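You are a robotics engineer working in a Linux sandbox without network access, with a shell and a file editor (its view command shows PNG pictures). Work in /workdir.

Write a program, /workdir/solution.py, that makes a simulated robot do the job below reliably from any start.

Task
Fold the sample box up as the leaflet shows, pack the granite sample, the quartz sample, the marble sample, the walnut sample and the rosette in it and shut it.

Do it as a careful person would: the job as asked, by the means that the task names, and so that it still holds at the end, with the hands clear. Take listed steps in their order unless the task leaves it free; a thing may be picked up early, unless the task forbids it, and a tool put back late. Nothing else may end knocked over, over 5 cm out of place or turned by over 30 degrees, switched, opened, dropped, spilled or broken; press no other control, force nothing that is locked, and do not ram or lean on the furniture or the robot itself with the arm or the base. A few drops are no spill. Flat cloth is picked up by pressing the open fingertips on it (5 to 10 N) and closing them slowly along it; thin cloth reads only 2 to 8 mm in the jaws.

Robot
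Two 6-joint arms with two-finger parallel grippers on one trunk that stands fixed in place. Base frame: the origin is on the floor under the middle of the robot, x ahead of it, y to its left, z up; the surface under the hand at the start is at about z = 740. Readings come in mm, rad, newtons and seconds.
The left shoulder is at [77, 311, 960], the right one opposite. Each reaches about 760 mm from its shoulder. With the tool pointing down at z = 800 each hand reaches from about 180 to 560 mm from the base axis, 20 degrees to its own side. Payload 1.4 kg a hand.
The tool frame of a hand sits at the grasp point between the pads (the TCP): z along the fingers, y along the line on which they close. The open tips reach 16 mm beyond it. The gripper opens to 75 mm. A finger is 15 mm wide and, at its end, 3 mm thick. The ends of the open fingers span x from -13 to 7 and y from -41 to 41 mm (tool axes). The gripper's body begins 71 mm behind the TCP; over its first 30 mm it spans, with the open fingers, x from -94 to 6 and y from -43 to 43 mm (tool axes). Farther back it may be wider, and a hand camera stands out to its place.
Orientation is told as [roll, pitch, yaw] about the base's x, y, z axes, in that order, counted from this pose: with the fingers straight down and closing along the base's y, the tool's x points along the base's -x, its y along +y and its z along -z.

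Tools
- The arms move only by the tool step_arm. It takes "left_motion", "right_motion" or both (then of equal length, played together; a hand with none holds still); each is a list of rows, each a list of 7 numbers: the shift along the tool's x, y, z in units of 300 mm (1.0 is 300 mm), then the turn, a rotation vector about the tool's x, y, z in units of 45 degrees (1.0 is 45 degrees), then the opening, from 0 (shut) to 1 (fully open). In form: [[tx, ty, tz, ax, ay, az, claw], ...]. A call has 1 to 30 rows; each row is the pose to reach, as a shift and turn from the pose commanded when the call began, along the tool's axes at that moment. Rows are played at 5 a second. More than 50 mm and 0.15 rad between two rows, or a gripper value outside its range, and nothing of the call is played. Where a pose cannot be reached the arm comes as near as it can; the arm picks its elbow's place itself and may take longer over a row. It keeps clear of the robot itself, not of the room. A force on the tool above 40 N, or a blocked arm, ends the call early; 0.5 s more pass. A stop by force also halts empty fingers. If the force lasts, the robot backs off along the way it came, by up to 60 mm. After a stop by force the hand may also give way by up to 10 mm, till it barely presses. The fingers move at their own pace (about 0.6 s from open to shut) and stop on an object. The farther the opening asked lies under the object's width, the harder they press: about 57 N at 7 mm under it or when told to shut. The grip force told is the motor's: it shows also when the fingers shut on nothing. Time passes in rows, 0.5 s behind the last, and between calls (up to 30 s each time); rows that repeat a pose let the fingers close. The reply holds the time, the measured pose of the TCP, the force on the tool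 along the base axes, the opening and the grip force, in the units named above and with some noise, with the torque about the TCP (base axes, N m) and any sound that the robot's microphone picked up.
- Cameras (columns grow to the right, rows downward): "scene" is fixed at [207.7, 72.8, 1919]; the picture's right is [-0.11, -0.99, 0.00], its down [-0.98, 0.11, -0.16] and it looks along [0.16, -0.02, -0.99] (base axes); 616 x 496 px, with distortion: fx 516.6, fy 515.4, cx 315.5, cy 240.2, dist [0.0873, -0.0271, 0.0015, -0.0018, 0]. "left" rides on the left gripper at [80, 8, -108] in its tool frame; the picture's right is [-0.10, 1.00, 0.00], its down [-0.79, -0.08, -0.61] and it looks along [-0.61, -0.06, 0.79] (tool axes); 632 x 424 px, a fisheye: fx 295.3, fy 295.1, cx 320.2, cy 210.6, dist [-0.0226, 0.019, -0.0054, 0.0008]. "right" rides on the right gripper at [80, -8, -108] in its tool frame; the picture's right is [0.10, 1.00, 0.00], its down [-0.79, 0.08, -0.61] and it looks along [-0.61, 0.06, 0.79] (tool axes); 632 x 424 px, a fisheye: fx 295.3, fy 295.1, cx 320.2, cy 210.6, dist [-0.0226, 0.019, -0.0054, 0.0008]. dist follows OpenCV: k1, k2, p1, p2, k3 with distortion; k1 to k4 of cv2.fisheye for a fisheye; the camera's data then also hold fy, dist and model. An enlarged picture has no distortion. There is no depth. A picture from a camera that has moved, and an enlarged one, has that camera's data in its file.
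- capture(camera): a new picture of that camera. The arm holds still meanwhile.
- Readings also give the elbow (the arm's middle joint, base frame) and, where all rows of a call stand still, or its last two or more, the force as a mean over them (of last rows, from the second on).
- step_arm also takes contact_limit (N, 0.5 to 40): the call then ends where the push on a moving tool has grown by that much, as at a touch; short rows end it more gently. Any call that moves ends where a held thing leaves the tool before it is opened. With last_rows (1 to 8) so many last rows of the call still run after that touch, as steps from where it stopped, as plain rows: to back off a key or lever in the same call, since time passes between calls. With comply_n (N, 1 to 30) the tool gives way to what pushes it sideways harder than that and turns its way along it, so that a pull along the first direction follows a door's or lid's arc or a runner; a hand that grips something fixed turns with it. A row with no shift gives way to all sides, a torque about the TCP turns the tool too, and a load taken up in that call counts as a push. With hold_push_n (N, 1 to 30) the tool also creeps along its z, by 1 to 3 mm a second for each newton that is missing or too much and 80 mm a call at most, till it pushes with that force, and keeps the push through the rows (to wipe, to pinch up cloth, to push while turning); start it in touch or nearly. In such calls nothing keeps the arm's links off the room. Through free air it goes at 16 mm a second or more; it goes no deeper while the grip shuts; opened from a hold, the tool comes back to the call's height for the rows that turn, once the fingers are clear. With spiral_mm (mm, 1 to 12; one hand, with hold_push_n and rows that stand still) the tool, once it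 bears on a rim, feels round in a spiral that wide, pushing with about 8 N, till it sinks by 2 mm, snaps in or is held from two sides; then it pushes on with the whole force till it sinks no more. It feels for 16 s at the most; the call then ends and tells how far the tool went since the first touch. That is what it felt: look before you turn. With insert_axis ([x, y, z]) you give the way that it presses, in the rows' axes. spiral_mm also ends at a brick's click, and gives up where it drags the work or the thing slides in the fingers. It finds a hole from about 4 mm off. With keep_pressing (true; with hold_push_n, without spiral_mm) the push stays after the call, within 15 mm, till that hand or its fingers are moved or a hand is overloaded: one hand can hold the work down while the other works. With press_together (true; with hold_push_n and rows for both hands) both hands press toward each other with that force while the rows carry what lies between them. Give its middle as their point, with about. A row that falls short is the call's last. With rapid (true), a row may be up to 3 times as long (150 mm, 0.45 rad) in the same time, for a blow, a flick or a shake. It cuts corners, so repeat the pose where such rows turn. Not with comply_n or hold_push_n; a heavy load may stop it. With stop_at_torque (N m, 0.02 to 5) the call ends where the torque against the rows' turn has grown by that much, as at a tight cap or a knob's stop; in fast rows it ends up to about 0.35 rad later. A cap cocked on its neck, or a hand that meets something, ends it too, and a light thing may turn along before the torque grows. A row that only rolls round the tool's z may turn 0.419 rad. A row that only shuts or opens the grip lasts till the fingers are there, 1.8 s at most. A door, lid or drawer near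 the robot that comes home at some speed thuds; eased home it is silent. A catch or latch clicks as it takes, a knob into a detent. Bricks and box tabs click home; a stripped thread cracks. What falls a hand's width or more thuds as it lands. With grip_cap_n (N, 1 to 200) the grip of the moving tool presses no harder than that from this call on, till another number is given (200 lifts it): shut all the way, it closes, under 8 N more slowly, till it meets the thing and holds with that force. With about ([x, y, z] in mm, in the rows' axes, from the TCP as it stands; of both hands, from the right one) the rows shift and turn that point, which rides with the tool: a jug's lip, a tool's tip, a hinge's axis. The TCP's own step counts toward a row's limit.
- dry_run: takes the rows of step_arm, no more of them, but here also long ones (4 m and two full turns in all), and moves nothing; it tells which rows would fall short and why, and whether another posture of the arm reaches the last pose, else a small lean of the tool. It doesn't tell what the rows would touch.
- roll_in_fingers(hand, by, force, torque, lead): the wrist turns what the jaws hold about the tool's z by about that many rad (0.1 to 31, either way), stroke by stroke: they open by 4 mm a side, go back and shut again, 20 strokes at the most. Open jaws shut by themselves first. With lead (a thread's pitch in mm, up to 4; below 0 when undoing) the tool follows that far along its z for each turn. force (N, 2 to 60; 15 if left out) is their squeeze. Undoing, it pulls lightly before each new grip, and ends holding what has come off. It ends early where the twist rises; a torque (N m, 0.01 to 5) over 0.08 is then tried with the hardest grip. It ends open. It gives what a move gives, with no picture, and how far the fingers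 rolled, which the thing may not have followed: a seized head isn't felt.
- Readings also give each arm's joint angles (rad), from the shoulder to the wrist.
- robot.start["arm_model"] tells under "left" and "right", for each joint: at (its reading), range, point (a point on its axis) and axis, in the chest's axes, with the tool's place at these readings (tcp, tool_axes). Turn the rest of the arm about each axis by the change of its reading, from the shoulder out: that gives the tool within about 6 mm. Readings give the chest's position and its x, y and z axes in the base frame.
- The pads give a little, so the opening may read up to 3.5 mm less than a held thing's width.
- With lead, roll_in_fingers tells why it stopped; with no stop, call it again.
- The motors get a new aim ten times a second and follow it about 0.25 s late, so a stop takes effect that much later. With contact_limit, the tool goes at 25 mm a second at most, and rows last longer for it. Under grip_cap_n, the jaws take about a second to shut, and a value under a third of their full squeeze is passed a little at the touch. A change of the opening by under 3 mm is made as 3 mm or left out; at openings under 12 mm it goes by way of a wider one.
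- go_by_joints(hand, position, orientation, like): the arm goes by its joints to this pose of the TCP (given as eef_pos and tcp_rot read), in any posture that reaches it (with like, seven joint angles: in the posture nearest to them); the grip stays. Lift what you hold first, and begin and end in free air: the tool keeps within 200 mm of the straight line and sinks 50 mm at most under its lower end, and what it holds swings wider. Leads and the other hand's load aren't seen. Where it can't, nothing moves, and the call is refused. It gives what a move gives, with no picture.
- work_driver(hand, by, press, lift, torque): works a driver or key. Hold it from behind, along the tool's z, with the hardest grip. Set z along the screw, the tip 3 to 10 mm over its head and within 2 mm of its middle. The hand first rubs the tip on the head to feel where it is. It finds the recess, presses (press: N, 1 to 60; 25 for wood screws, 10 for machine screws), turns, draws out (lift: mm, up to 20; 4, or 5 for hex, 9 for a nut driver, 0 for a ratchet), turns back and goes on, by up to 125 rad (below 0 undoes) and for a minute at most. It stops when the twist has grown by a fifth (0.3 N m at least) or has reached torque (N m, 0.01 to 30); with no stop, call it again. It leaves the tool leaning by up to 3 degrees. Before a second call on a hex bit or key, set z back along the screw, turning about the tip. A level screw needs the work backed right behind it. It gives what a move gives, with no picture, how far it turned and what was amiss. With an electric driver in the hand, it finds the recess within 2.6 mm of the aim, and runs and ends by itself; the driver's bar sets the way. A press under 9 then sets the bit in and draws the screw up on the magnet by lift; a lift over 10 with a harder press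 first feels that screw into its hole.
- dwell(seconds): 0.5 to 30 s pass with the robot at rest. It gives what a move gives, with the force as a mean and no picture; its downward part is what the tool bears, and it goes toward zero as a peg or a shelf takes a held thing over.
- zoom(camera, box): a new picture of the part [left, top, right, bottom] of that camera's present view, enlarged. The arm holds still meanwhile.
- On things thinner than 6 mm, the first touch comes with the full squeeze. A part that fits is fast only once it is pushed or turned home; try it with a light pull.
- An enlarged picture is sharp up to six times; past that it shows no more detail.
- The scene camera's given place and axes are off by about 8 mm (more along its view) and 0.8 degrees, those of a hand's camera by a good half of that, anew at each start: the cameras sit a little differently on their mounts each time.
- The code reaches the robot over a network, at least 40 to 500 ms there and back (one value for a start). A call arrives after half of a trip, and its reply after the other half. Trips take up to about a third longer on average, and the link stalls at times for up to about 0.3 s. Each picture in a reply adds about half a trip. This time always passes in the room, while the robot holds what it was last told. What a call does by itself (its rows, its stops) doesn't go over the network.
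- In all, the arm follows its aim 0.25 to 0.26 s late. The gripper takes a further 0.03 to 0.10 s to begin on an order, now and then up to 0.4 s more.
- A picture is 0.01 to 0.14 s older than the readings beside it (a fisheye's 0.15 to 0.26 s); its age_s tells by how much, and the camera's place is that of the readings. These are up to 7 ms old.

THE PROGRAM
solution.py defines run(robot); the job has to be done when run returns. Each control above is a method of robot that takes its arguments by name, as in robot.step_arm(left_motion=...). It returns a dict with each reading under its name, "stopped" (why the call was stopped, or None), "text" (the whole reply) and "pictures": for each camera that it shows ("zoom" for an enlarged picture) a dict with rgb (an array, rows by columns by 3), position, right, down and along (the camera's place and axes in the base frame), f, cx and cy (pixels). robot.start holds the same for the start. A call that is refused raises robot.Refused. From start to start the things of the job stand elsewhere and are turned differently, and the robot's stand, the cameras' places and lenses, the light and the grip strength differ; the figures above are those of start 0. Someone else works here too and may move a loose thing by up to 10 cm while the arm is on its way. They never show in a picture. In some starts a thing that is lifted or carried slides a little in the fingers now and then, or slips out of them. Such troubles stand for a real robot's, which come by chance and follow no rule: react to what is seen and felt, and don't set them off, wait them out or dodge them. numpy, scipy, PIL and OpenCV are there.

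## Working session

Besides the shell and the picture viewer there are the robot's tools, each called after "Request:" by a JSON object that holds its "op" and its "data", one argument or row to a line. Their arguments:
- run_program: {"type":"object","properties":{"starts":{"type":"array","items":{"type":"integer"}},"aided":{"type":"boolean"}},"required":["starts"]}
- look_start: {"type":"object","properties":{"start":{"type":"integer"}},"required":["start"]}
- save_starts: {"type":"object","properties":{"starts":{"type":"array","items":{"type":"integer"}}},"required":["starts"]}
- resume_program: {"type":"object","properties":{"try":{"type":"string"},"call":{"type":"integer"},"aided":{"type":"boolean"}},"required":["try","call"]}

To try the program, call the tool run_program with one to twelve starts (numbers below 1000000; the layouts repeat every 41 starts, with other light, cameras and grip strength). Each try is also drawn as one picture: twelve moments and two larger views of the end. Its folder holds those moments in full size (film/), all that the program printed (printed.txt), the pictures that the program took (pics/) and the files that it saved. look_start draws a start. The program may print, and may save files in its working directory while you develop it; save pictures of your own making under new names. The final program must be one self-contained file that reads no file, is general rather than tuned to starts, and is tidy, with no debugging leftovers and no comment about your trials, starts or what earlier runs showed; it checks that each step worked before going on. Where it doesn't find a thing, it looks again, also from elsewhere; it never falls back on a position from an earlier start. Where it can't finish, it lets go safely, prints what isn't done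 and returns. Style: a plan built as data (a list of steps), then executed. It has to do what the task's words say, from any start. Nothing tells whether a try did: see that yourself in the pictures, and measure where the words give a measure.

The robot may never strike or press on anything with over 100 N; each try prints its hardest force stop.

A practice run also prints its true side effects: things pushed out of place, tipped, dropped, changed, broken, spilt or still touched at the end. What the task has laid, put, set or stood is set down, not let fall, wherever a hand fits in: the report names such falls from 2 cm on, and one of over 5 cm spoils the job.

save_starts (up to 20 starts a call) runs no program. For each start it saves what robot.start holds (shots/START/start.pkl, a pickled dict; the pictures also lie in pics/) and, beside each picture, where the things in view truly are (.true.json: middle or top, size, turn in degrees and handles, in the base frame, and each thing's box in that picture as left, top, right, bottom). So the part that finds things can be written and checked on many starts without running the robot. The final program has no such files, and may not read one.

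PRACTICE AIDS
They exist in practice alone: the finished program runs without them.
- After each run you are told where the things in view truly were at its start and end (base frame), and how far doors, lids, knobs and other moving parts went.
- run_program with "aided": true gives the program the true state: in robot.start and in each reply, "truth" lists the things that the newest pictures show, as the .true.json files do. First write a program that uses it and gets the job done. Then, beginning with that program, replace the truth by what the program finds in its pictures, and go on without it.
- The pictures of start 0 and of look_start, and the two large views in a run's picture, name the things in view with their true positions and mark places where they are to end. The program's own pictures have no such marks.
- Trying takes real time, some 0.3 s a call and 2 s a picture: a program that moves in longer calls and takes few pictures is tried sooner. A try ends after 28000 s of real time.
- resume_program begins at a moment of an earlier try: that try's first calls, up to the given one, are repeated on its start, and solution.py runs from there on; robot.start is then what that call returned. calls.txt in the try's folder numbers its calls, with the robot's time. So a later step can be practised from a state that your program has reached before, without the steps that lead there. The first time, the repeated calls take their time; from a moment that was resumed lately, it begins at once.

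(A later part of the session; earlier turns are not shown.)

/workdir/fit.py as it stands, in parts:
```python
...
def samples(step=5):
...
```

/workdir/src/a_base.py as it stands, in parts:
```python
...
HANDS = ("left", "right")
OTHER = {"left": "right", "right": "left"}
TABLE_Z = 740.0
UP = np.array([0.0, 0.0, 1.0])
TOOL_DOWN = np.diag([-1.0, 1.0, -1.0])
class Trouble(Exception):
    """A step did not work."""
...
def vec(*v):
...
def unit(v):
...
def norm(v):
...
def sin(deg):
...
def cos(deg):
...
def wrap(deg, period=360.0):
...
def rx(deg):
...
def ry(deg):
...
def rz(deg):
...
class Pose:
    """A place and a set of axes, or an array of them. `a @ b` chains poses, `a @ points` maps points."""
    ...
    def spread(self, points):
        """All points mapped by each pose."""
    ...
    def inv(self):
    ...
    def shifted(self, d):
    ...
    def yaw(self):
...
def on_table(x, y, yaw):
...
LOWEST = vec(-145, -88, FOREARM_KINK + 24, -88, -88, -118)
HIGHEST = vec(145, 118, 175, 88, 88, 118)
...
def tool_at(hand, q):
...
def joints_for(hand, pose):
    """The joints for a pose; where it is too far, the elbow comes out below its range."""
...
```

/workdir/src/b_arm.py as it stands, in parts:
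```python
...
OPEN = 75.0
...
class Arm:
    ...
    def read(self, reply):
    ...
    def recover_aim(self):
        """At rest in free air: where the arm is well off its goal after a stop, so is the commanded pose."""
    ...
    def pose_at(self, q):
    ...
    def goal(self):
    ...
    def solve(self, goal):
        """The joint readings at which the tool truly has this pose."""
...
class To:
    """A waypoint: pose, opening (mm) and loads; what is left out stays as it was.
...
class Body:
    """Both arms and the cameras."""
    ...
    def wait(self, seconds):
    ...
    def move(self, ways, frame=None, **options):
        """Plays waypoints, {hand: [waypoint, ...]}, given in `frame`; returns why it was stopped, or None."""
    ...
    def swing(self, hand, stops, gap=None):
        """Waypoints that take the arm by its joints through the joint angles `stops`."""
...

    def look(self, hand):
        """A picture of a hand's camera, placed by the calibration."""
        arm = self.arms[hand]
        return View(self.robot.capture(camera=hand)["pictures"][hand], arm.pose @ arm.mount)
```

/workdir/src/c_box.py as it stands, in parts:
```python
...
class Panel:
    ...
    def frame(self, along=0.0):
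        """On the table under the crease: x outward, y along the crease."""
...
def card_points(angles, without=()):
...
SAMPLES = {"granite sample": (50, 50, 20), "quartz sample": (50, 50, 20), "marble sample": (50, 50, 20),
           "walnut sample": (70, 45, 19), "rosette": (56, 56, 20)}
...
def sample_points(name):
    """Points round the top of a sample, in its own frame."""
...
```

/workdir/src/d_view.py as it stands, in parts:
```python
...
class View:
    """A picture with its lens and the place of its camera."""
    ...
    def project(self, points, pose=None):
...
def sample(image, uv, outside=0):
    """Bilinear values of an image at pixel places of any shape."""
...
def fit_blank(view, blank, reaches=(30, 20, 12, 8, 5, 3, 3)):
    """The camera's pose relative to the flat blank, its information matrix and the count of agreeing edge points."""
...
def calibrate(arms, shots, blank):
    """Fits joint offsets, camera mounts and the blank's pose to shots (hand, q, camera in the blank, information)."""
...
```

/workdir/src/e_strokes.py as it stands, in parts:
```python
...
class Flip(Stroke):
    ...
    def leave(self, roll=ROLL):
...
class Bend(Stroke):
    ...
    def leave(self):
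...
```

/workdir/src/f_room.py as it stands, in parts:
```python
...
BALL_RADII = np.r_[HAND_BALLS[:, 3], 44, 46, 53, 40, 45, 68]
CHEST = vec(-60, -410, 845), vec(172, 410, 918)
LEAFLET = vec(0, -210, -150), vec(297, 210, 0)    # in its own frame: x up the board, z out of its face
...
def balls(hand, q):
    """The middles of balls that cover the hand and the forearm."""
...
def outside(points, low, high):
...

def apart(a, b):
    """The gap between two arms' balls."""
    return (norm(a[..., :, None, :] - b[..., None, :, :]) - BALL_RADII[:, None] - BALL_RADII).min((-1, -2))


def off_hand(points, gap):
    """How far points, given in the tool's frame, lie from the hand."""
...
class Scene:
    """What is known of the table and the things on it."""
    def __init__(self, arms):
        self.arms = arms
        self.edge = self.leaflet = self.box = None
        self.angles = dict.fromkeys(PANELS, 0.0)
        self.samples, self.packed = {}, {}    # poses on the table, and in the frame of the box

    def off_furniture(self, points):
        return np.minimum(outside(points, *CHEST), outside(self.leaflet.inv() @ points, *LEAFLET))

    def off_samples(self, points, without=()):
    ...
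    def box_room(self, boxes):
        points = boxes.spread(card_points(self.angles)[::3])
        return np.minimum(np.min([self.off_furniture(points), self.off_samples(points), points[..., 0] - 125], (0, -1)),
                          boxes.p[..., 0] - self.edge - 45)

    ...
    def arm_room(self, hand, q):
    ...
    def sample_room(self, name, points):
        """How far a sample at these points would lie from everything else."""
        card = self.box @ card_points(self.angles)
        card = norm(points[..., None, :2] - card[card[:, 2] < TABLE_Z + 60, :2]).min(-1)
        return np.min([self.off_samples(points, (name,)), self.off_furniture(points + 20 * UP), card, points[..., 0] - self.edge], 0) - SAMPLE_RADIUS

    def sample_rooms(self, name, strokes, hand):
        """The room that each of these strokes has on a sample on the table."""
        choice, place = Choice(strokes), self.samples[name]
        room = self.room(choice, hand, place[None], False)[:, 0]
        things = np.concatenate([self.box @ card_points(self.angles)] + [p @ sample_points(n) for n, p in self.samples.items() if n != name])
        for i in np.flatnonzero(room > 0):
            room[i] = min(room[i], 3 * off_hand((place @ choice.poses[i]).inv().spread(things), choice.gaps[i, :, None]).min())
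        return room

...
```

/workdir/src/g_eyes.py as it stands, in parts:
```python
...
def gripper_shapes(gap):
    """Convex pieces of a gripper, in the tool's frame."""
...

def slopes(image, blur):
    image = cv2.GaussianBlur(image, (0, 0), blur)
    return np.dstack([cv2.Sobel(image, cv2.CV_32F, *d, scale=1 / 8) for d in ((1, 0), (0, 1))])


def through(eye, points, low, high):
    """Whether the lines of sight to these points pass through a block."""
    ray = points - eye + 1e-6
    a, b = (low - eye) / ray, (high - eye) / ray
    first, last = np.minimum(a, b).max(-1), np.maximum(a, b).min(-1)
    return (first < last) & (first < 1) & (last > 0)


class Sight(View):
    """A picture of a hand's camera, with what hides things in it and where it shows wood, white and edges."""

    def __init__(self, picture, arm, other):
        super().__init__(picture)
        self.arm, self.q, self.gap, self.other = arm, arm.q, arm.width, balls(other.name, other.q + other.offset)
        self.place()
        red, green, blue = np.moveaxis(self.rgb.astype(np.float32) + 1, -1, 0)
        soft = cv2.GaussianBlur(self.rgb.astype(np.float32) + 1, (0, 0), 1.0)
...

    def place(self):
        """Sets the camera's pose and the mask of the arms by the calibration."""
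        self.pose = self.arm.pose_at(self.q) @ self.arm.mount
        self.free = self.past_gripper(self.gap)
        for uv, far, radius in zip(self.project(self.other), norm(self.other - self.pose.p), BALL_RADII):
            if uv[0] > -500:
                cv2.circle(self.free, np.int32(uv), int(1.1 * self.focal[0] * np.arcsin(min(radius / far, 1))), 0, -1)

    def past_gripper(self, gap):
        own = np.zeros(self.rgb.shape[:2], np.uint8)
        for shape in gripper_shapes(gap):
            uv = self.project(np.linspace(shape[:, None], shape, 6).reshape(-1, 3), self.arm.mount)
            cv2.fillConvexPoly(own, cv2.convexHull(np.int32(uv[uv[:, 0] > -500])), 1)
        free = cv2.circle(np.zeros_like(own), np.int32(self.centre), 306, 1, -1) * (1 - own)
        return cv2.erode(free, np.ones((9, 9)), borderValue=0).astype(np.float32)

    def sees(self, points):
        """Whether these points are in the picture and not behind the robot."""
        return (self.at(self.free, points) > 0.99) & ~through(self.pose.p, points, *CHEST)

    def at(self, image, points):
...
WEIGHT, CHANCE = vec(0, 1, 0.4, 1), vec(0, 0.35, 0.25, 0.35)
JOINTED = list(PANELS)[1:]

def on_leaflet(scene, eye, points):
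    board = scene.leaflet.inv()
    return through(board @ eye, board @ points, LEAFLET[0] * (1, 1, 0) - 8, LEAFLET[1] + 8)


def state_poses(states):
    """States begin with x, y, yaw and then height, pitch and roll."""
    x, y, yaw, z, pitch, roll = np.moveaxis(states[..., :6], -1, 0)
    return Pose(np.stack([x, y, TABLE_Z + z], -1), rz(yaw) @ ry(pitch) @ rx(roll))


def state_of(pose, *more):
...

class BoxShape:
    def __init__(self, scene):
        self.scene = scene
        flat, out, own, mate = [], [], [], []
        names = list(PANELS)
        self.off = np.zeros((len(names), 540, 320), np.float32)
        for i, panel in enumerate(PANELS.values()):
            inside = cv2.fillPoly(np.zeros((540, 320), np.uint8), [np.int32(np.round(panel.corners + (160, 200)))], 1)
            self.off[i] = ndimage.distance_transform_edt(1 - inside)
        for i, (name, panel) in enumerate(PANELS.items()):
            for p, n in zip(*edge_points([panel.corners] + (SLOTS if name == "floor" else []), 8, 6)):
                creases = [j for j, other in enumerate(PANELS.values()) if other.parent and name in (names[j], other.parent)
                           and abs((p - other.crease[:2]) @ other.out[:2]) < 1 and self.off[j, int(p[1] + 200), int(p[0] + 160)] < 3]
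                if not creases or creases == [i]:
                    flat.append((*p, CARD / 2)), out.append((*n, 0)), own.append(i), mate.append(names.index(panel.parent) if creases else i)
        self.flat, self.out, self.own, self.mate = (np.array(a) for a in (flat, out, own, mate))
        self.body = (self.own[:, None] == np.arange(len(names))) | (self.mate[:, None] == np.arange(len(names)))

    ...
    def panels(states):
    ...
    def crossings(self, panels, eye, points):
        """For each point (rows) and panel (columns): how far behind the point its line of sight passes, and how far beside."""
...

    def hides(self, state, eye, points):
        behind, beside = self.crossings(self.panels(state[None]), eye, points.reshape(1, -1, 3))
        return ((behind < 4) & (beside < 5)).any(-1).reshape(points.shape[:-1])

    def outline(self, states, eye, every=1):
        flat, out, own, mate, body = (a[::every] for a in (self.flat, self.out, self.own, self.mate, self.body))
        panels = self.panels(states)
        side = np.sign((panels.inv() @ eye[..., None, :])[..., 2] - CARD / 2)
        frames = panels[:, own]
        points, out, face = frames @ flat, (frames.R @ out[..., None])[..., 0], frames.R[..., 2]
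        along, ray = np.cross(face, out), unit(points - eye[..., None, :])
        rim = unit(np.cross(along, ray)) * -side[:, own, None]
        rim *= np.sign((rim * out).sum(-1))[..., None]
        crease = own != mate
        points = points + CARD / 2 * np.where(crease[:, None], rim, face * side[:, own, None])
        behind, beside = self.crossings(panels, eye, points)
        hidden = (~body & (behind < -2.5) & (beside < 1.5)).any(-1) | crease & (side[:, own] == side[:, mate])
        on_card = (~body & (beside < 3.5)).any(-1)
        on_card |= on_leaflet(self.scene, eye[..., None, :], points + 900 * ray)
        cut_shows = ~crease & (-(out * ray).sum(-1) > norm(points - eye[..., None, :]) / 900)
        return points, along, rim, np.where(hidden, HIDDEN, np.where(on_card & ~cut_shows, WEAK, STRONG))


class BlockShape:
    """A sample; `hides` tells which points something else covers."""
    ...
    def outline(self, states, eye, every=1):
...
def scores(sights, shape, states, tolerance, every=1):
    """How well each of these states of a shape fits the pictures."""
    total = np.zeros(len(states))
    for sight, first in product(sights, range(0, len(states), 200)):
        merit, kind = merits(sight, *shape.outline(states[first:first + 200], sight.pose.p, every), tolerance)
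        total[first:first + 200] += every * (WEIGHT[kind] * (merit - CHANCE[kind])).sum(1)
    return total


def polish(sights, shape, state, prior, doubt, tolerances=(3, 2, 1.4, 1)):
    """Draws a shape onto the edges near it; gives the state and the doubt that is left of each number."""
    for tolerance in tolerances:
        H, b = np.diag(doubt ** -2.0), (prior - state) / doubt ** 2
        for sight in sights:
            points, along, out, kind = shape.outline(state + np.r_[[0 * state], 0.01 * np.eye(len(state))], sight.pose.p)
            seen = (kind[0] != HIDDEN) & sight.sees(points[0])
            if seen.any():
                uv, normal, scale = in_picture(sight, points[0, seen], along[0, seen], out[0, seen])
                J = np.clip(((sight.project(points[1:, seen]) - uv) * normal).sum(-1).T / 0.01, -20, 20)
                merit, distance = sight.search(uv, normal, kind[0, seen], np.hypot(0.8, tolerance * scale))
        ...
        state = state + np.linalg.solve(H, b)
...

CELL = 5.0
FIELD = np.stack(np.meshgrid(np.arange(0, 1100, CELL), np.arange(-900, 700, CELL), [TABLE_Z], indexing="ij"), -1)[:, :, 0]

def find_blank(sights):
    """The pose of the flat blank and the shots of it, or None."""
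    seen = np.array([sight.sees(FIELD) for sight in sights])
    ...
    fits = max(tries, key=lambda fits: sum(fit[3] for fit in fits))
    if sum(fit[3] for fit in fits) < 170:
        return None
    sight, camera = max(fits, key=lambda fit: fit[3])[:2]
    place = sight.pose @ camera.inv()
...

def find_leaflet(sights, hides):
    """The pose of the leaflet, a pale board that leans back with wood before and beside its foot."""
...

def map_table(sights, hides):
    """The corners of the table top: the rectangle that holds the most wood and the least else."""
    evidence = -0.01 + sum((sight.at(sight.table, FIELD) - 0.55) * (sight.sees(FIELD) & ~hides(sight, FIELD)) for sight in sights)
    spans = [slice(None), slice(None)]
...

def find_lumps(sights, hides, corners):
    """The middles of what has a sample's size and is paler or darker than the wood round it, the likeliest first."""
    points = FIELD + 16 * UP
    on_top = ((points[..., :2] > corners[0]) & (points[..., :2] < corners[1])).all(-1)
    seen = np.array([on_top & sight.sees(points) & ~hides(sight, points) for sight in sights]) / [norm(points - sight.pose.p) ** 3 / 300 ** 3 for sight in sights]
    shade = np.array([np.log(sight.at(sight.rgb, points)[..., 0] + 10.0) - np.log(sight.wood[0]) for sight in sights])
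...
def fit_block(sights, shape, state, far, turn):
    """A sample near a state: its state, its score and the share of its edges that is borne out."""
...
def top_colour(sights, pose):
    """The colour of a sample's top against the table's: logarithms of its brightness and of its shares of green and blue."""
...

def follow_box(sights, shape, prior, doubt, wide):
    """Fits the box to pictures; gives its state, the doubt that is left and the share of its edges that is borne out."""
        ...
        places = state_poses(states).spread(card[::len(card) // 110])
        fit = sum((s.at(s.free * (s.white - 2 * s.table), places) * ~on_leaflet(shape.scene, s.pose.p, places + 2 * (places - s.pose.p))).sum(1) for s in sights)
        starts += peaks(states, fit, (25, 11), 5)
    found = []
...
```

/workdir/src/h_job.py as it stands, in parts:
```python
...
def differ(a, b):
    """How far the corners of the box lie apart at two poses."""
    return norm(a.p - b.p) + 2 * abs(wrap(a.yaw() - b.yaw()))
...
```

```bash
cd /workdir && python3 - <<'EOF'
s=open('src/g_eyes.py').read()
def rep(a,b):
    global s
    assert s.count(a)==1,(s.count(a),a)
    s=s.replace(a,b)
# masks in the picture
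a=s.index('    def place(self):'); b=s.index('    def sees(self')
s=s[:a]+'''    def place(self):
        """Sets the camera's pose and the mask of the arms by the calibration."""
        self.pose = self.arm.pose_at(self.q) @ self.arm.mount
        self.free = past_gripper(self, self.arm.mount, self.gap)
        for uv, far, radius in zip(self.project(self.other), norm(self.other - self.pose.p), BALL_RADII):
            if uv[0] > -500:
                cv2.circle(self.free, np.int32(uv), int(1.1 * self.focal[0] * np.arcsin(min(radius / far, 1))), 0, -1)

    def clear_of(self, *things):
        """The mask of where the picture shows neither the robot nor these things, given as tests of lines of sight."""
        height, width = self.free.shape
        flat = (np.mgrid[1.5:width:4, 1.5:height:4].T - self.centre) / self.focal
        angles, k = np.linspace(0, 1.4, 50), self.dist
        off = np.interp(norm(flat), angles * np.polyval([*k[3::-1], 1], angles ** 2), angles)[..., None]
        far = self.pose @ (1500 * np.concatenate([unit(flat) * np.sin(off), np.cos(off)], -1))
        covered = np.any([through(self.pose.p, far, *CHEST)] + [thing(self.pose.p, far) for thing in things], 0)
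        return self.free * cv2.resize(cv2.erode(np.float32(~covered), np.ones((3, 3))), (width, height), interpolation=cv2.INTER_NEAREST)

'''+s[b:]
rep('''def slopes(image, blur):''','''def past_gripper(view, mount, gap):
    """The mask of where a hand's camera sees past its own gripper."""
    own = np.zeros(view.rgb.shape[:2], np.uint8)
    for shape in gripper_shapes(gap):
        uv = view.project(np.linspace(shape[:, None], shape, 6).reshape(-1, 3), mount)
        cv2.fillConvexPoly(own, cv2.convexHull(np.int32(uv[uv[:, 0] > -500])), 1)
    free = cv2.circle(np.zeros_like(own), np.int32(view.centre), 306, 1, -1) * (1 - own)
    return cv2.erode(free, np.ones((9, 9)), borderValue=0).astype(np.float32)


def slopes(image, blur):''')
a=s.index('def through('); b=s.index('class Sight')
through=s[a:b]; s=s[:a]+s[b:]
a=s.index('def on_leaflet'); b=s.index('def state_poses'); s=s[:a]+s[b:]
rep("on_card |= on_leaflet(self.scene, eye[..., None, :], points + 900 * ray)","on_card |= self.scene.behind_leaflet(eye[..., None, :], points + 900 * ray)")
rep("np.zeros((len(names), 540, 320), np.float32)","np.zeros((len(names), 540, 320), np.uint8)")
rep("ndimage.distance_transform_edt(1 - inside)","np.minimum(ndimage.distance_transform_edt(1 - inside), 99)")
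rep('''    def hides(self, state, eye, points):
        behind, beside = self.crossings(self.panels(state[None]), eye, points.reshape(1, -1, 3))
        return ((behind < 4) & (beside < 5)).any(-1).reshape(points.shape[:-1])
''','''    def hides(self, eye, points):
        """Whether the box, as it is known, stands before these points."""
        behind, beside = self.crossings(self.panels(box_state(self.scene)[None]), eye, points.reshape(1, -1, 3))
        return ((behind < -3) & (beside < 3)).any(-1).reshape(points.shape[:-1])
''')
rep('''class BoxShape:''','''def box_state(scene):
    return state_of(scene.box, *(scene.angles[name] for name in JOINTED))


class BoxShape:''')
rep("def find_leaflet(sights, hides):","def find_leaflet(sights, masks):")
rep('''        for sight in sights:
            table = sight.at(sight.table, places)
            known = sight.sees(places) & ~hides(sight, places)
            score = score + (known * np.where(sign > 0, 0.5 * sight.at(sight.white, places) - table, table - 0.5)).sum(1)
''','''        for sight, mask in zip(sights, masks):
            inner, outer = np.moveaxis(sight.at(np.dstack([0.5 * sight.white - sight.table, sight.table - 0.5]) * mask[..., None], places), -1, 0)
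            score = score + np.where(sign > 0, inner, outer).sum(1)
''')
rep("def map_table(sights, hides):","def map_table(sights, masks):")
rep("sum((sight.at(sight.table, FIELD) - 0.55) * (sight.sees(FIELD) & ~hides(sight, FIELD)) for sight in sights)","sum(sight.at((sight.table - 0.55) * mask, FIELD) for sight, mask in zip(sights, masks))")
rep("def find_lumps(sights, hides, corners):","def find_lumps(sights, masks, corners):")
rep("points = FIELD + 16 * UP","points = FIELD + 12 * UP")
rep("np.array([on_top & sight.sees(points) & ~hides(sight, points) for sight in sights]) / [norm(points - sight.pose.p) ** 3 / 300 ** 3 for sight in sights]",
    "np.array([on_top * sight.at(mask, points) * (400 / norm(points - sight.pose.p)) ** 2 for sight, mask in zip(sights, masks)])")
rep('''        fit = sum((s.at(s.free * (s.white - 2 * s.table), places) * ~on_leaflet(shape.scene, s.pose.p, places + 2 * (places - s.pose.p))).sum(1) for s in sights)
''','''        fit = sum(s.at(s.clear_of(shape.scene.behind_leaflet) * (s.white - 2 * s.table), places).sum(1) for s in sights)
''')
rep('''def follow_box(''','''def find_samples(sights, masks, corners, names, hides):
    """The poses of those of the named samples that lie on the table."""
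    found = []
    for middle in find_lumps(sights, masks, corners)[:len(names) + 4]:
        round_it = vec(*middle, TABLE_Z + 20) + 30 * np.r_[np.eye(3)[:2], -np.eye(3)[:2]]
        near = sorted((s for s in sights if s.sees(round_it).all()), key=lambda s: norm(s.pose.p - round_it[0]))[:3]
        fits = {SAMPLES[name]: name for name in names if near}
        fits = {size: fit_block(near, BlockShape(name, hides), vec(*middle, 0, 0, 0, 0), 28, 45 if size[0] == size[1] else 90) for size, name in fits.items()}
        for name in names if near else ():
            state, score, _ = fits[SAMPLES[name]]
            unlike = (((top_colour(near, state_poses(state)) - COLOURS[name]) / (0.25, 0.04, 0.12)) ** 2).sum()
            if score > 4.5 * len(near):
                found.append((score / len(near) - 2 * np.log1p(unlike), name, on_table(*state[:3])))
    places = {}
    for _, name, place in sorted(found, key=lambda f: -f[0]):
        if name not in places and all(norm(place.p - other.p) > 44 for other in places.values()):
            places[name] = place
    return places


def follow_box(''')
rep('''CELL = 5.0
''','''COLOURS = {"granite sample": (-0.45, 0.21, 0.52), "quartz sample": (0.25, 0.21, 0.52), "marble sample": (0.33, 0.29, 0.55),
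           "walnut sample": (-0.4, 0.02, 0.2), "rosette": (0.45, 0.21, 0.51)}    # as top_colour tells them
CELL = 5.0
''')
open('src/g_eyes.py','w').write(s)
s=open('src/f_room.py').read()
rep("def apart(a, b):",through+"def apart(a, b):")
rep('''        self.edge = self.leaflet = self.box = None
''','''        self.corners = self.edge = self.leaflet = self.box = None    # the table's corners, and its near edge
''')
rep('''        return np.minimum(outside(points, *CHEST), outside(self.leaflet.inv() @ points, *LEAFLET))
''','''        return np.minimum(outside(points, *CHEST), outside(self.leaflet.inv() @ points, *LEAFLET) if self.leaflet else 999)

    def behind_leaflet(self, eye, points):
        board = self.leaflet.inv()
        return through(board @ eye, board @ points, LEAFLET[0] * (1, 1, 0) - 8, LEAFLET[1] + 8)
''')
rep('''        things = np.concatenate([self.box @ card_points(self.angles)] + [p @ sample_points(n) for n, p in self.samples.items() if n != name])
''','''        others = {**self.samples, **{n: self.box @ p for n, p in self.packed.items()}}
        things = np.concatenate([self.box @ card_points(self.angles, ["floor"])] + [p @ sample_points(n) for n, p in others.items() if n != name])
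''')
rep('''                          boxes.p[..., 0] - self.edge - 45)''','''                          -outside(boxes.p[..., :2], *self.corners) - 45)''')
rep("card, points[..., 0] - self.edge], 0)","card, -outside(points[..., :2], *self.corners)], 0)")
open('src/f_room.py','w').write(s)
s=open('src/b_arm.py').read()
a=s.index('    def look(self, hand):'); s=s[:a].rstrip()+'\n'
open('src/b_arm.py','w').write(s)
EOF
cat > src/h_watch.py <<'EOF'


# ------------------------------------------------- moving about and looking

def tilted(x, y, z, pitch, roll, spin):
    return Pose((x, y, z), rx(roll) @ ry(-pitch) @ rz(spin) @ TOOL_DOWN)


PARK = {"left": tilted(235, 480, 960, 0, 0, -50), "right": tilted(235, -480, 960, 0, 0, 50)}
OVERVIEWS = [[("right", tilted(250, -240, 1040, 10, 0, 0)), ("right", tilted(250, -160, 1080, 10, 15, -45)),
              ("left", tilted(250, 240, 1080, 20, 0, -45)), ("left", tilted(250, 0, 1080, 30, 0, 45))],
             [("left", tilted(250, 80, 1080, 10, -15, -45)), ("left", tilted(300, 200, 1040, 5, 0, 0)),
              ("right", tilted(250, -80, 1080, 10, 15, 90)), ("right", tilted(350, -80, 1080, 10, 15, 90))]]
POSE_DOUBT = vec(4, 4, 1.2, 1.5, 0.35, 0.35)
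WANTED = np.r_[1.2, 1.2, 0.4, 3, 1, 1, np.full(len(JOINTED), 3.0)]    # the doubt that a good look leaves
SLIM = 15.0                                                            # an opening at which the fingers hide little


def differ(a, b):
    """How far the corners of the box lie apart at two poses."""
    return norm(a.p - b.p) + 2 * abs(wrap(a.yaw() - b.yaw()))


class Watch:
    """Takes the hands through free air and keeps the scene up to date."""

    def __init__(self, robot):
        self.body = Body(robot)
        self.arms = self.body.arms
        self.scene = Scene(self.arms)
        self.shape = BoxShape(self.scene)
        self.lenses = {h: View(robot.start["pictures"][h]) for h in HANDS}
        self.doubt = np.full(len(JOINTED), 0.3)
        self.dice = np.random.default_rng(0)

    def way_room(self, hand, stops, gap, laden):
        """The room along a way by the joints, beyond what its two ends have."""
        scene, other = self.scene, self.arms[OTHER[hand]]
        stops = np.clip(stops, LOWEST + 1, HIGHEST - 1)
        q = np.concatenate([np.linspace(a, b, 10) for a, b in zip(stops, stops[1:])]) + self.arms[hand].offset
        tools, body = tool_at(hand, q), balls(hand, q)
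        rooms = [apart(body, balls(other.name, other.q + other.offset)), (scene.off_furniture(body) - BALL_RADII).min(-1),
                 tools.p[:, 2] - TABLE_Z - 40]
        if scene.box:
            card = tools.inv().spread(scene.box @ card_points(scene.angles))
            rooms.append(off_hand(card, 50 if laden else gap).min(-1))
            if laden:
                rooms.append(outside(card, vec(-42, -30, -10), vec(42, 30, 22)).min(-1))
        rooms = np.array(rooms)
        return (rooms - np.minimum(rooms[:, [0, -1]].min(1) - 3, 20)[:, None]).min()

    def travel(self, hand, goal, gap=None, laden=False):
        """Takes a hand through free air; tells whether it got there."""
        arm = self.arms[hand]
        gap = arm.gap if gap is None else gap
        start, end = arm.q_goal, arm.solve(goal)
        ways = [[end]]
        for height in (870, 930, 1000, 1080):
            first, last = (arm.solve(p.shifted(UP * max(0, height - p.p[2]))) for p in (arm.goal, goal))
            ways += [[first, last, end], [first, arm.solve(PARK[hand].shifted(UP * max(0, height - 960))), last, end]]
        ways = ways[:1] + ways[1::2] + ways[2::2]
        rooms = [self.way_room(hand, [start] + way, gap, laden) for way in ways]
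        stop = self.body.move({hand: self.body.swing(hand, ways[np.argmax(np.minimum(rooms, 0))], gap) + [To(rows=2)]}, rapid=not laden)
        if not stop and (arm.in_doubt or norm(arm.pose.p - arm.goal.p) > 12):
            self.body.wait(0.6)
            arm.recover_aim()
            stop = self.body.move({hand: [To(goal, gap, rows=2)]})
        return not stop and norm(arm.pose.p - arm.goal.p) < 12

    def park(self, *hands):
        for hand in hands or HANDS:
            for _ in range(3):
                if norm(self.arms[hand].goal.p - PARK[hand].p) > 20:
                    self.travel(hand, PARK[hand])

    def look(self, hand):
        return Sight(self.body.robot.capture(camera=hand)["pictures"][hand], self.arms[hand], self.arms[OTHER[hand]])

    def look_from(self, hand, pose, gap=SLIM):
        self.travel(hand, pose, gap)
        self.body.wait(0.5)
        return self.look(hand)

    def tour(self, views, gap=SLIM):
        sights = []
        for hand, pose in views:
            self.park(OTHER[hand])
            sights.append(self.look_from(hand, pose, gap))
        return sights

    def viewpoints(self, hand, target, near, far):
        """Poses, drawn by lot, at which a hand has room and its camera has a point in view."""
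        arm, other, u = self.arms[hand], self.arms[OTHER[hand]], self.dice.uniform(-1, 1, (6, 6000))
        R = rx(42 * u[0]) @ ry(42 * u[1]) @ rz(180 * u[2]) @ TOOL_DOWN
        rays = unit(np.c_[0.12 * u[3] - 0.32, 0.4 * u[4], np.ones(len(R))]) * np.interp(u[5], (-1, 1), (near, far))[:, None]
        tools = Pose(target, R) @ Pose(-rays - arm.mount.p)
        q = joints_for(hand, tools)
        fit = np.flatnonzero((self.scene.arm_room(hand, q) > 10) & (tools.p[:, 2] > TABLE_Z + 90))[:400]
        tools, body, card = tools[fit], balls(hand, q[fit]), self.scene.box @ card_points(self.scene.angles)[::4]
        room = np.min([apart(body, balls(other.name, other.q + other.offset)), off_hand(tools.inv().spread(card), SLIM).min(-1),
                       (norm(body[:, :, None] - card).min(-1) - BALL_RADII).min(-1)], 0)
        return tools[np.flatnonzero(room > 25)[:250]]

    def view_from(self, hand, tools, gap):
        """The box's edge points as the camera would have them at these poses: their weights and the ways out."""
        arm, lens = self.arms[hand], self.lenses[hand]
        cameras = tools @ arm.mount
        points, _, out, kind = self.shape.outline(np.tile(box_state(self.scene), (len(tools.p), 1)), cameras.p, 2)
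        seen = sample(past_gripper(lens, arm.mount, gap), lens.project(points, cameras[:, None])) * ~through(cameras.p[:, None], points, *CHEST)
        return seen * WEIGHT[kind] ** 2 / (2 + (norm(points - cameras.p[:, None]) / 280) ** 2), out

    # The first look round

    def survey(self):
        """Finds the blank, the leaflet, the table and the samples, and calibrates the arms on the blank."""
        scene = self.scene
        for views in OVERVIEWS * 2:
            sights = self.tour(views, OPEN)
            scene.box, shots = find_blank(sights)
            if not shots:
                continue
            scene.leaflet = find_leaflet(sights, [s.clear_of(self.shape.hides) for s in sights])
            close = [sight for hand in HANDS for sight in self.tour(self.calibration_views(hand))]
            fits = [(sight.arm.name, sight.q, *fit_blank(sight, scene.box)) for sight in close]
            good = [fit[:4] for fit in fits if fit[4] > 60]
            scene.box, misses = calibrate(self.arms, shots + good, scene.box)
            if len(good) > 0.7 * len(close) and np.percentile(misses, 80) < 8:
                break
        else:
            raise Trouble("the flat box is not to be made out")
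        for sight in sights + close:
            sight.place()
        scene.box = on_table(*scene.box.p[:2], scene.box.yaw())
        scene.leaflet = find_leaflet(sights, [s.clear_of(self.shape.hides) for s in sights])
        scene.corners = map_table(sights + close, [s.clear_of(self.shape.hides, scene.behind_leaflet) for s in sights + close])
        scene.edge = scene.corners[0][0]
        self.hunt(sights + close)

    def calibration_views(self, hand):
        """Views of the blank from postures that differ as much as they can."""
        self.park(OTHER[hand])
        tools = self.viewpoints(hand, self.scene.box @ vec(0, 40, 0), 230, 420)
        weight = self.view_from(hand, tools, SLIM)[0].sum(1)
        tools = tools[weight > 0.7 * np.percentile(weight, 90)]
        q, picks = joints_for(hand, tools), [0]
        spaced = q / (q.std(0) + 8)
        for _ in range(8):
            picks.append(norm(spaced[:, None] - spaced[picks]).min(1).argmax())
        return [(hand, tools[i]) for i in sorted(set(picks[1:]), key=lambda i: q[i, 5])]

    # Following the box

    def vantage(self, hand, doubt, used):
        """The pose from which a hand's camera would tell most of what is in doubt, and how much doubt it would leave."""
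        arm, state = self.arms[hand], box_state(self.scene)
        moved = self.shape.outline(state + np.r_[[0 * state], 0.01 * np.eye(len(state))], self.scene.box @ vec(9, 9, 900), 2)[0]
        shifts = np.clip((moved[1:] - moved[0]) / 0.01, -6, 6)
        share = (norm(shifts) * (doubt / WANTED)[:, None])[6:].sum(0) + 1e-6
        tools = self.viewpoints(hand, (np.average(moved[0], 0, share) + moved[0].mean(0)) / 2, 250, 430)
        if not len(tools.p):
            return np.inf, hand, next(pose for h, pose in OVERVIEWS[len(used) % 2] if h == hand)
        weight, out = self.view_from(hand, tools, SLIM)
        J = np.einsum("knj,hnj->hnk", shifts, out)
        left = np.diagonal(np.linalg.inv(np.swapaxes(J * weight[..., None], 1, 2) @ J + np.diag(doubt ** -2.0)), 0, 1, 2)
        cost = (left / WANTED ** 2).sum(1) - weight.sum(1) / 20 + np.abs(joints_for(hand, tools) - arm.q_goal).sum(1) / 500
        cost += sum(3 * np.exp(-(norm((tools @ arm.mount.p) - sight.pose.p) / 110) ** 2) for sight in used)
        return cost.min(), hand, tools[cost.argmin()]

    def adopt(self, state, left):
        self.scene.box, self.doubt = on_table(*state[:3]), left[6:]
        self.scene.angles.update({name: angle if angle > 1.5 or name == "lid" else 0.0 for name, angle in zip(JOINTED, state[6:])})

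    def inspect(self, hand, expected=(), alone=True):
        """Finds the box again after it was worked on; `expected` has the angles that the work was to leave."""
        scene, sights = self.scene, []
        if alone:
            self.park(OTHER[hand])
        scene.angles.update(expected)
        prior = box_state(scene)
        creep = [25 if name in expected else 3 if abs(scene.angles[name]) > 3 else 0.8 for name in JOINTED]
        left = doubt = np.r_[POSE_DOUBT * (2, 2, 2, 1, 1, 1), np.minimum(np.hypot(self.doubt, creep), [25 if c > 3 else 5.9 for c in creep])]
        needed = [0, 1, 2] + [6 + JOINTED.index(name) for name in expected]
        for attempt in range(6):
            _, hand, pose = min((self.vantage(h, left, sights) for h in (HANDS if alone and attempt else [hand])), key=lambda v: v[0])
            if alone:
                self.park(OTHER[hand])
            sights.append(self.look_from(hand, pose))
            state, left, share = follow_box(sights[-2:], self.shape, prior, doubt, True)
            if share < 0.55:
                left = doubt = np.maximum(doubt, np.r_[30, 30, 8, POSE_DOUBT[3:], np.full(len(JOINTED), 4.0 * attempt)])
                continue
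            self.adopt(state, left)
            if (left[needed] < 1.7 * WANTED[needed]).all() or attempt > 1:
                return sights
        raise Trouble("the box is not to be made out")

    def glance(self, sight):
        """Sets the box's pose right by a look from near by; tells whether it was about where it was thought to be."""
        state, left, share = follow_box([sight], self.shape, box_state(self.scene), np.r_[POSE_DOUBT, np.clip(self.doubt, 0.5, 3)], False)
        if share > 0.5:
            self.scene.box = on_table(*state[:3])
        return share > 0.5

    # Following the samples

    def hunt(self, sights=()):
        """Looks the table over for the samples that are not packed."""
        scene, sights = self.scene, list(sights)
        names = [name for name in SAMPLES if name not in scene.packed]
        for views in [[]] * bool(sights) + OVERVIEWS:
            sights += self.tour(views)
            masks = [sight.clear_of(self.shape.hides, scene.behind_leaflet) for sight in sights]
            scene.samples = find_samples(sights, masks, scene.corners, names, self.shape.hides)
            if len(scene.samples) == len(names):
                return

    def spot(self, sights, name, place, far=16):
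        """The pose of a sample that is thought to lie near a place, or None."""
        shape = BlockShape(name, self.shape.hides, Pose(UP * (place.p[2] - TABLE_Z)))
        state, score, share = fit_block(sights, shape, state_of(place), far, 15)
        return on_table(*state[:3]).shifted(shape.frame.p) if share > 0.4 and score > 3 else None
EOF
python3 - <<'EOF'
s=open('/workdir/src/g_eyes.py').read()
s=s.replace('''    if sum(fit[3] for fit in fits) < 170:
        return None
''','''    if sum(fit[3] for fit in fits) < 170:
        return None, []
''').replace('"""The pose of the flat blank and the shots of it, or None."""','"""The pose of the flat blank and the shots of it; no shots where it is not found."""')
open('/workdir/src/g_eyes.py','w').write(s)
EOF
sed -n '27,39p;361,435p' src/e_strokes.py
```

```text
class Stroke:
    hands = HANDS
    touches = ()      # the panels that it is meant to touch
    moves = {}        # the angles to which it takes panels
    beside = [slice(None)]    # the keys that it is at during each stroke of the other hand
    cost = 0.0        # how much less it is liked than the plainest of its kind
    farthest = 900.0  # how far from the shoulder the arm is firm enough for it

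    def keys(self):
        """The waypoints by which its room is judged; the first is where it begins."""
        raise NotImplementedError


class Roll(Stroke):
    """One finger stands the front wall up and backs it; the other rolls the inner wall down over the ears.
    The palm then presses the tabs into their slots."""

    LEVER, PALM_TILT = 35.0, -28.0
    touches = ("front wall", "wall top", "inner wall", "right front ear", "left front ear", "right side", "left side")
    moves, beside = {"front wall": 90, "inner wall": 78}, [slice(0, 4), slice(3, 4), slice(3, 4), slice(3, 5), slice(4, 7)]

    def __init__(self, angles, side, along, tilt):
        self.side, self.along, self.tilt, self.rest = side, side * along, tilt, min(angles["front wall"], 60)
        self.lead, self.cost = 0.0, abs(tilt) / 5

    @classmethod
    def kinds(cls, angles):
        return [cls(angles, s, a, t) for s in (1, -1) for a in (42, 58) for t in (-12, 0, 12)]

    def at(self, y, z, lean, gap, back=(0, 0), lead=(0, 0), tilt=None, speed=80, **how):
        """The backing pad's tip is at (y, z); `back` and `lead` are the two fingers' forces."""
        tips = [vec(0, k * self.side * gap / 2, 16) for k in (1, -1)]
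        pose = tool(vec(self.along, y + self.lead, z), rz(-90) @ across(lean, self.side, self.tilt if tilt is None else tilt), tips[0])
        return To(pose, gap, [(vec(0, *f), tip) for f, tip in zip((back, lead), tips)], speed, **how)

    def behind(self, angle, clear=0.0, out=0.0, gap=OPEN, **how):
        along, normal = vec(-cos(angle), sin(angle)), vec(sin(angle), cos(angle))
        force = 0.08 * (angle - self.rest) * normal
        return self.at(*(vec(-81.6, 1.5) + (38 + out) * along - (1.5 + clear) * normal), 65, gap, force, **how)

    def land(self):
        return [self.behind(self.rest, 10, 62), self.behind(self.rest, 14, 30, speed=150), self.behind(self.rest, 12)]

    def stand(self):
        return [self.behind(a) for a in np.linspace(self.rest, 86, 6)]

    def beak(self, gap=24, load=1.0):
        return self.at(-84, 40, 65 - 8 * load, gap, (4 + 1.2 * load, -3.5 * load), (0, -9 * load), rows=4)

    def over(self, height, lean, gap, back=0.0, press=0.0, reach=LEVER, **how):
        """The leading tip is over the inner wall, `reach` inside the front wall."""
        return self.at(reach - 81.6 - gap * cos(lean), height - gap * sin(lean), lean, gap, (back, 0), (0, -press), **how)

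    def roll(self):
        return [self.at(-84, 40, 60, 48, (4, -1), rows=4), self.over(80, 48, 56, 4, rows=3), self.over(66, 40, 49, 4, 3, rows=3),
                self.over(62, 38, 48, 2, 9, rows=3)]

    def push(self, height, press):
        """The fork narrows as it sinks, so that the leading tip stays on the inner wall's face."""
        lean, gap = np.interp(height, (35, 55), (8, 15)), np.interp(height, (25, 35, 45, 55), (20, 28, 34, 38))
        return self.at(-84.5, height - gap * sin(lean), lean, gap, lead=(0, -press), tilt=self.PALM_TILT, rows=4)

    def palm(self, height, press=0.0, gap=0.0, **how):
        corner, pose = vec(-80, 0, -71), tool(vec(self.along, -77.5, 0), rz(-90) @ across(0, self.side, self.PALM_TILT))
        return To(pose.shifted(UP * (56 + height - (pose @ corner)[2])), gap, [(-press * UP, corner)], **how)

    def leave(self):
        return [self.palm(0), self.palm(2, gap=70, rows=3), self.palm(30, gap=70), self.at(-116, 90, 10, 70)]

    def keys(self):
        return (self.land()[::2] + [self.stand()[-1], self.beak(), self.roll()[-1], self.push(55, 24)]
                + [self.palm(0, 30, 12), self.leave()[-1]])


def lid_point(back, opening, along, depth=0.0):
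    """A point `along` the lid from its hinge and `depth` under it; `opening` is the lid's slope above the rim."""
    return (vec(0, 81.6, 1.5) + 51 * vec(0, cos(back), sin(back)) + along * vec(0, -cos(opening), sin(opening))
            - depth * vec(0, sin(opening), cos(opening)))


SHUT_FINGERS = np.array([(x, y, -z) for z in np.arange(0, 36.0) for x in (6, -6 - z) for y in (-3 - z / 5.6, 3 + z / 5.6)])


def back_wall_at(angles, opening):
    """A push on the lid brings the back wall upright before the lid's own crease gives."""
    return min(angles["back wall"] + 0.9 * (180 - angles["back wall"] - angles["lid"] - opening), 90)
```

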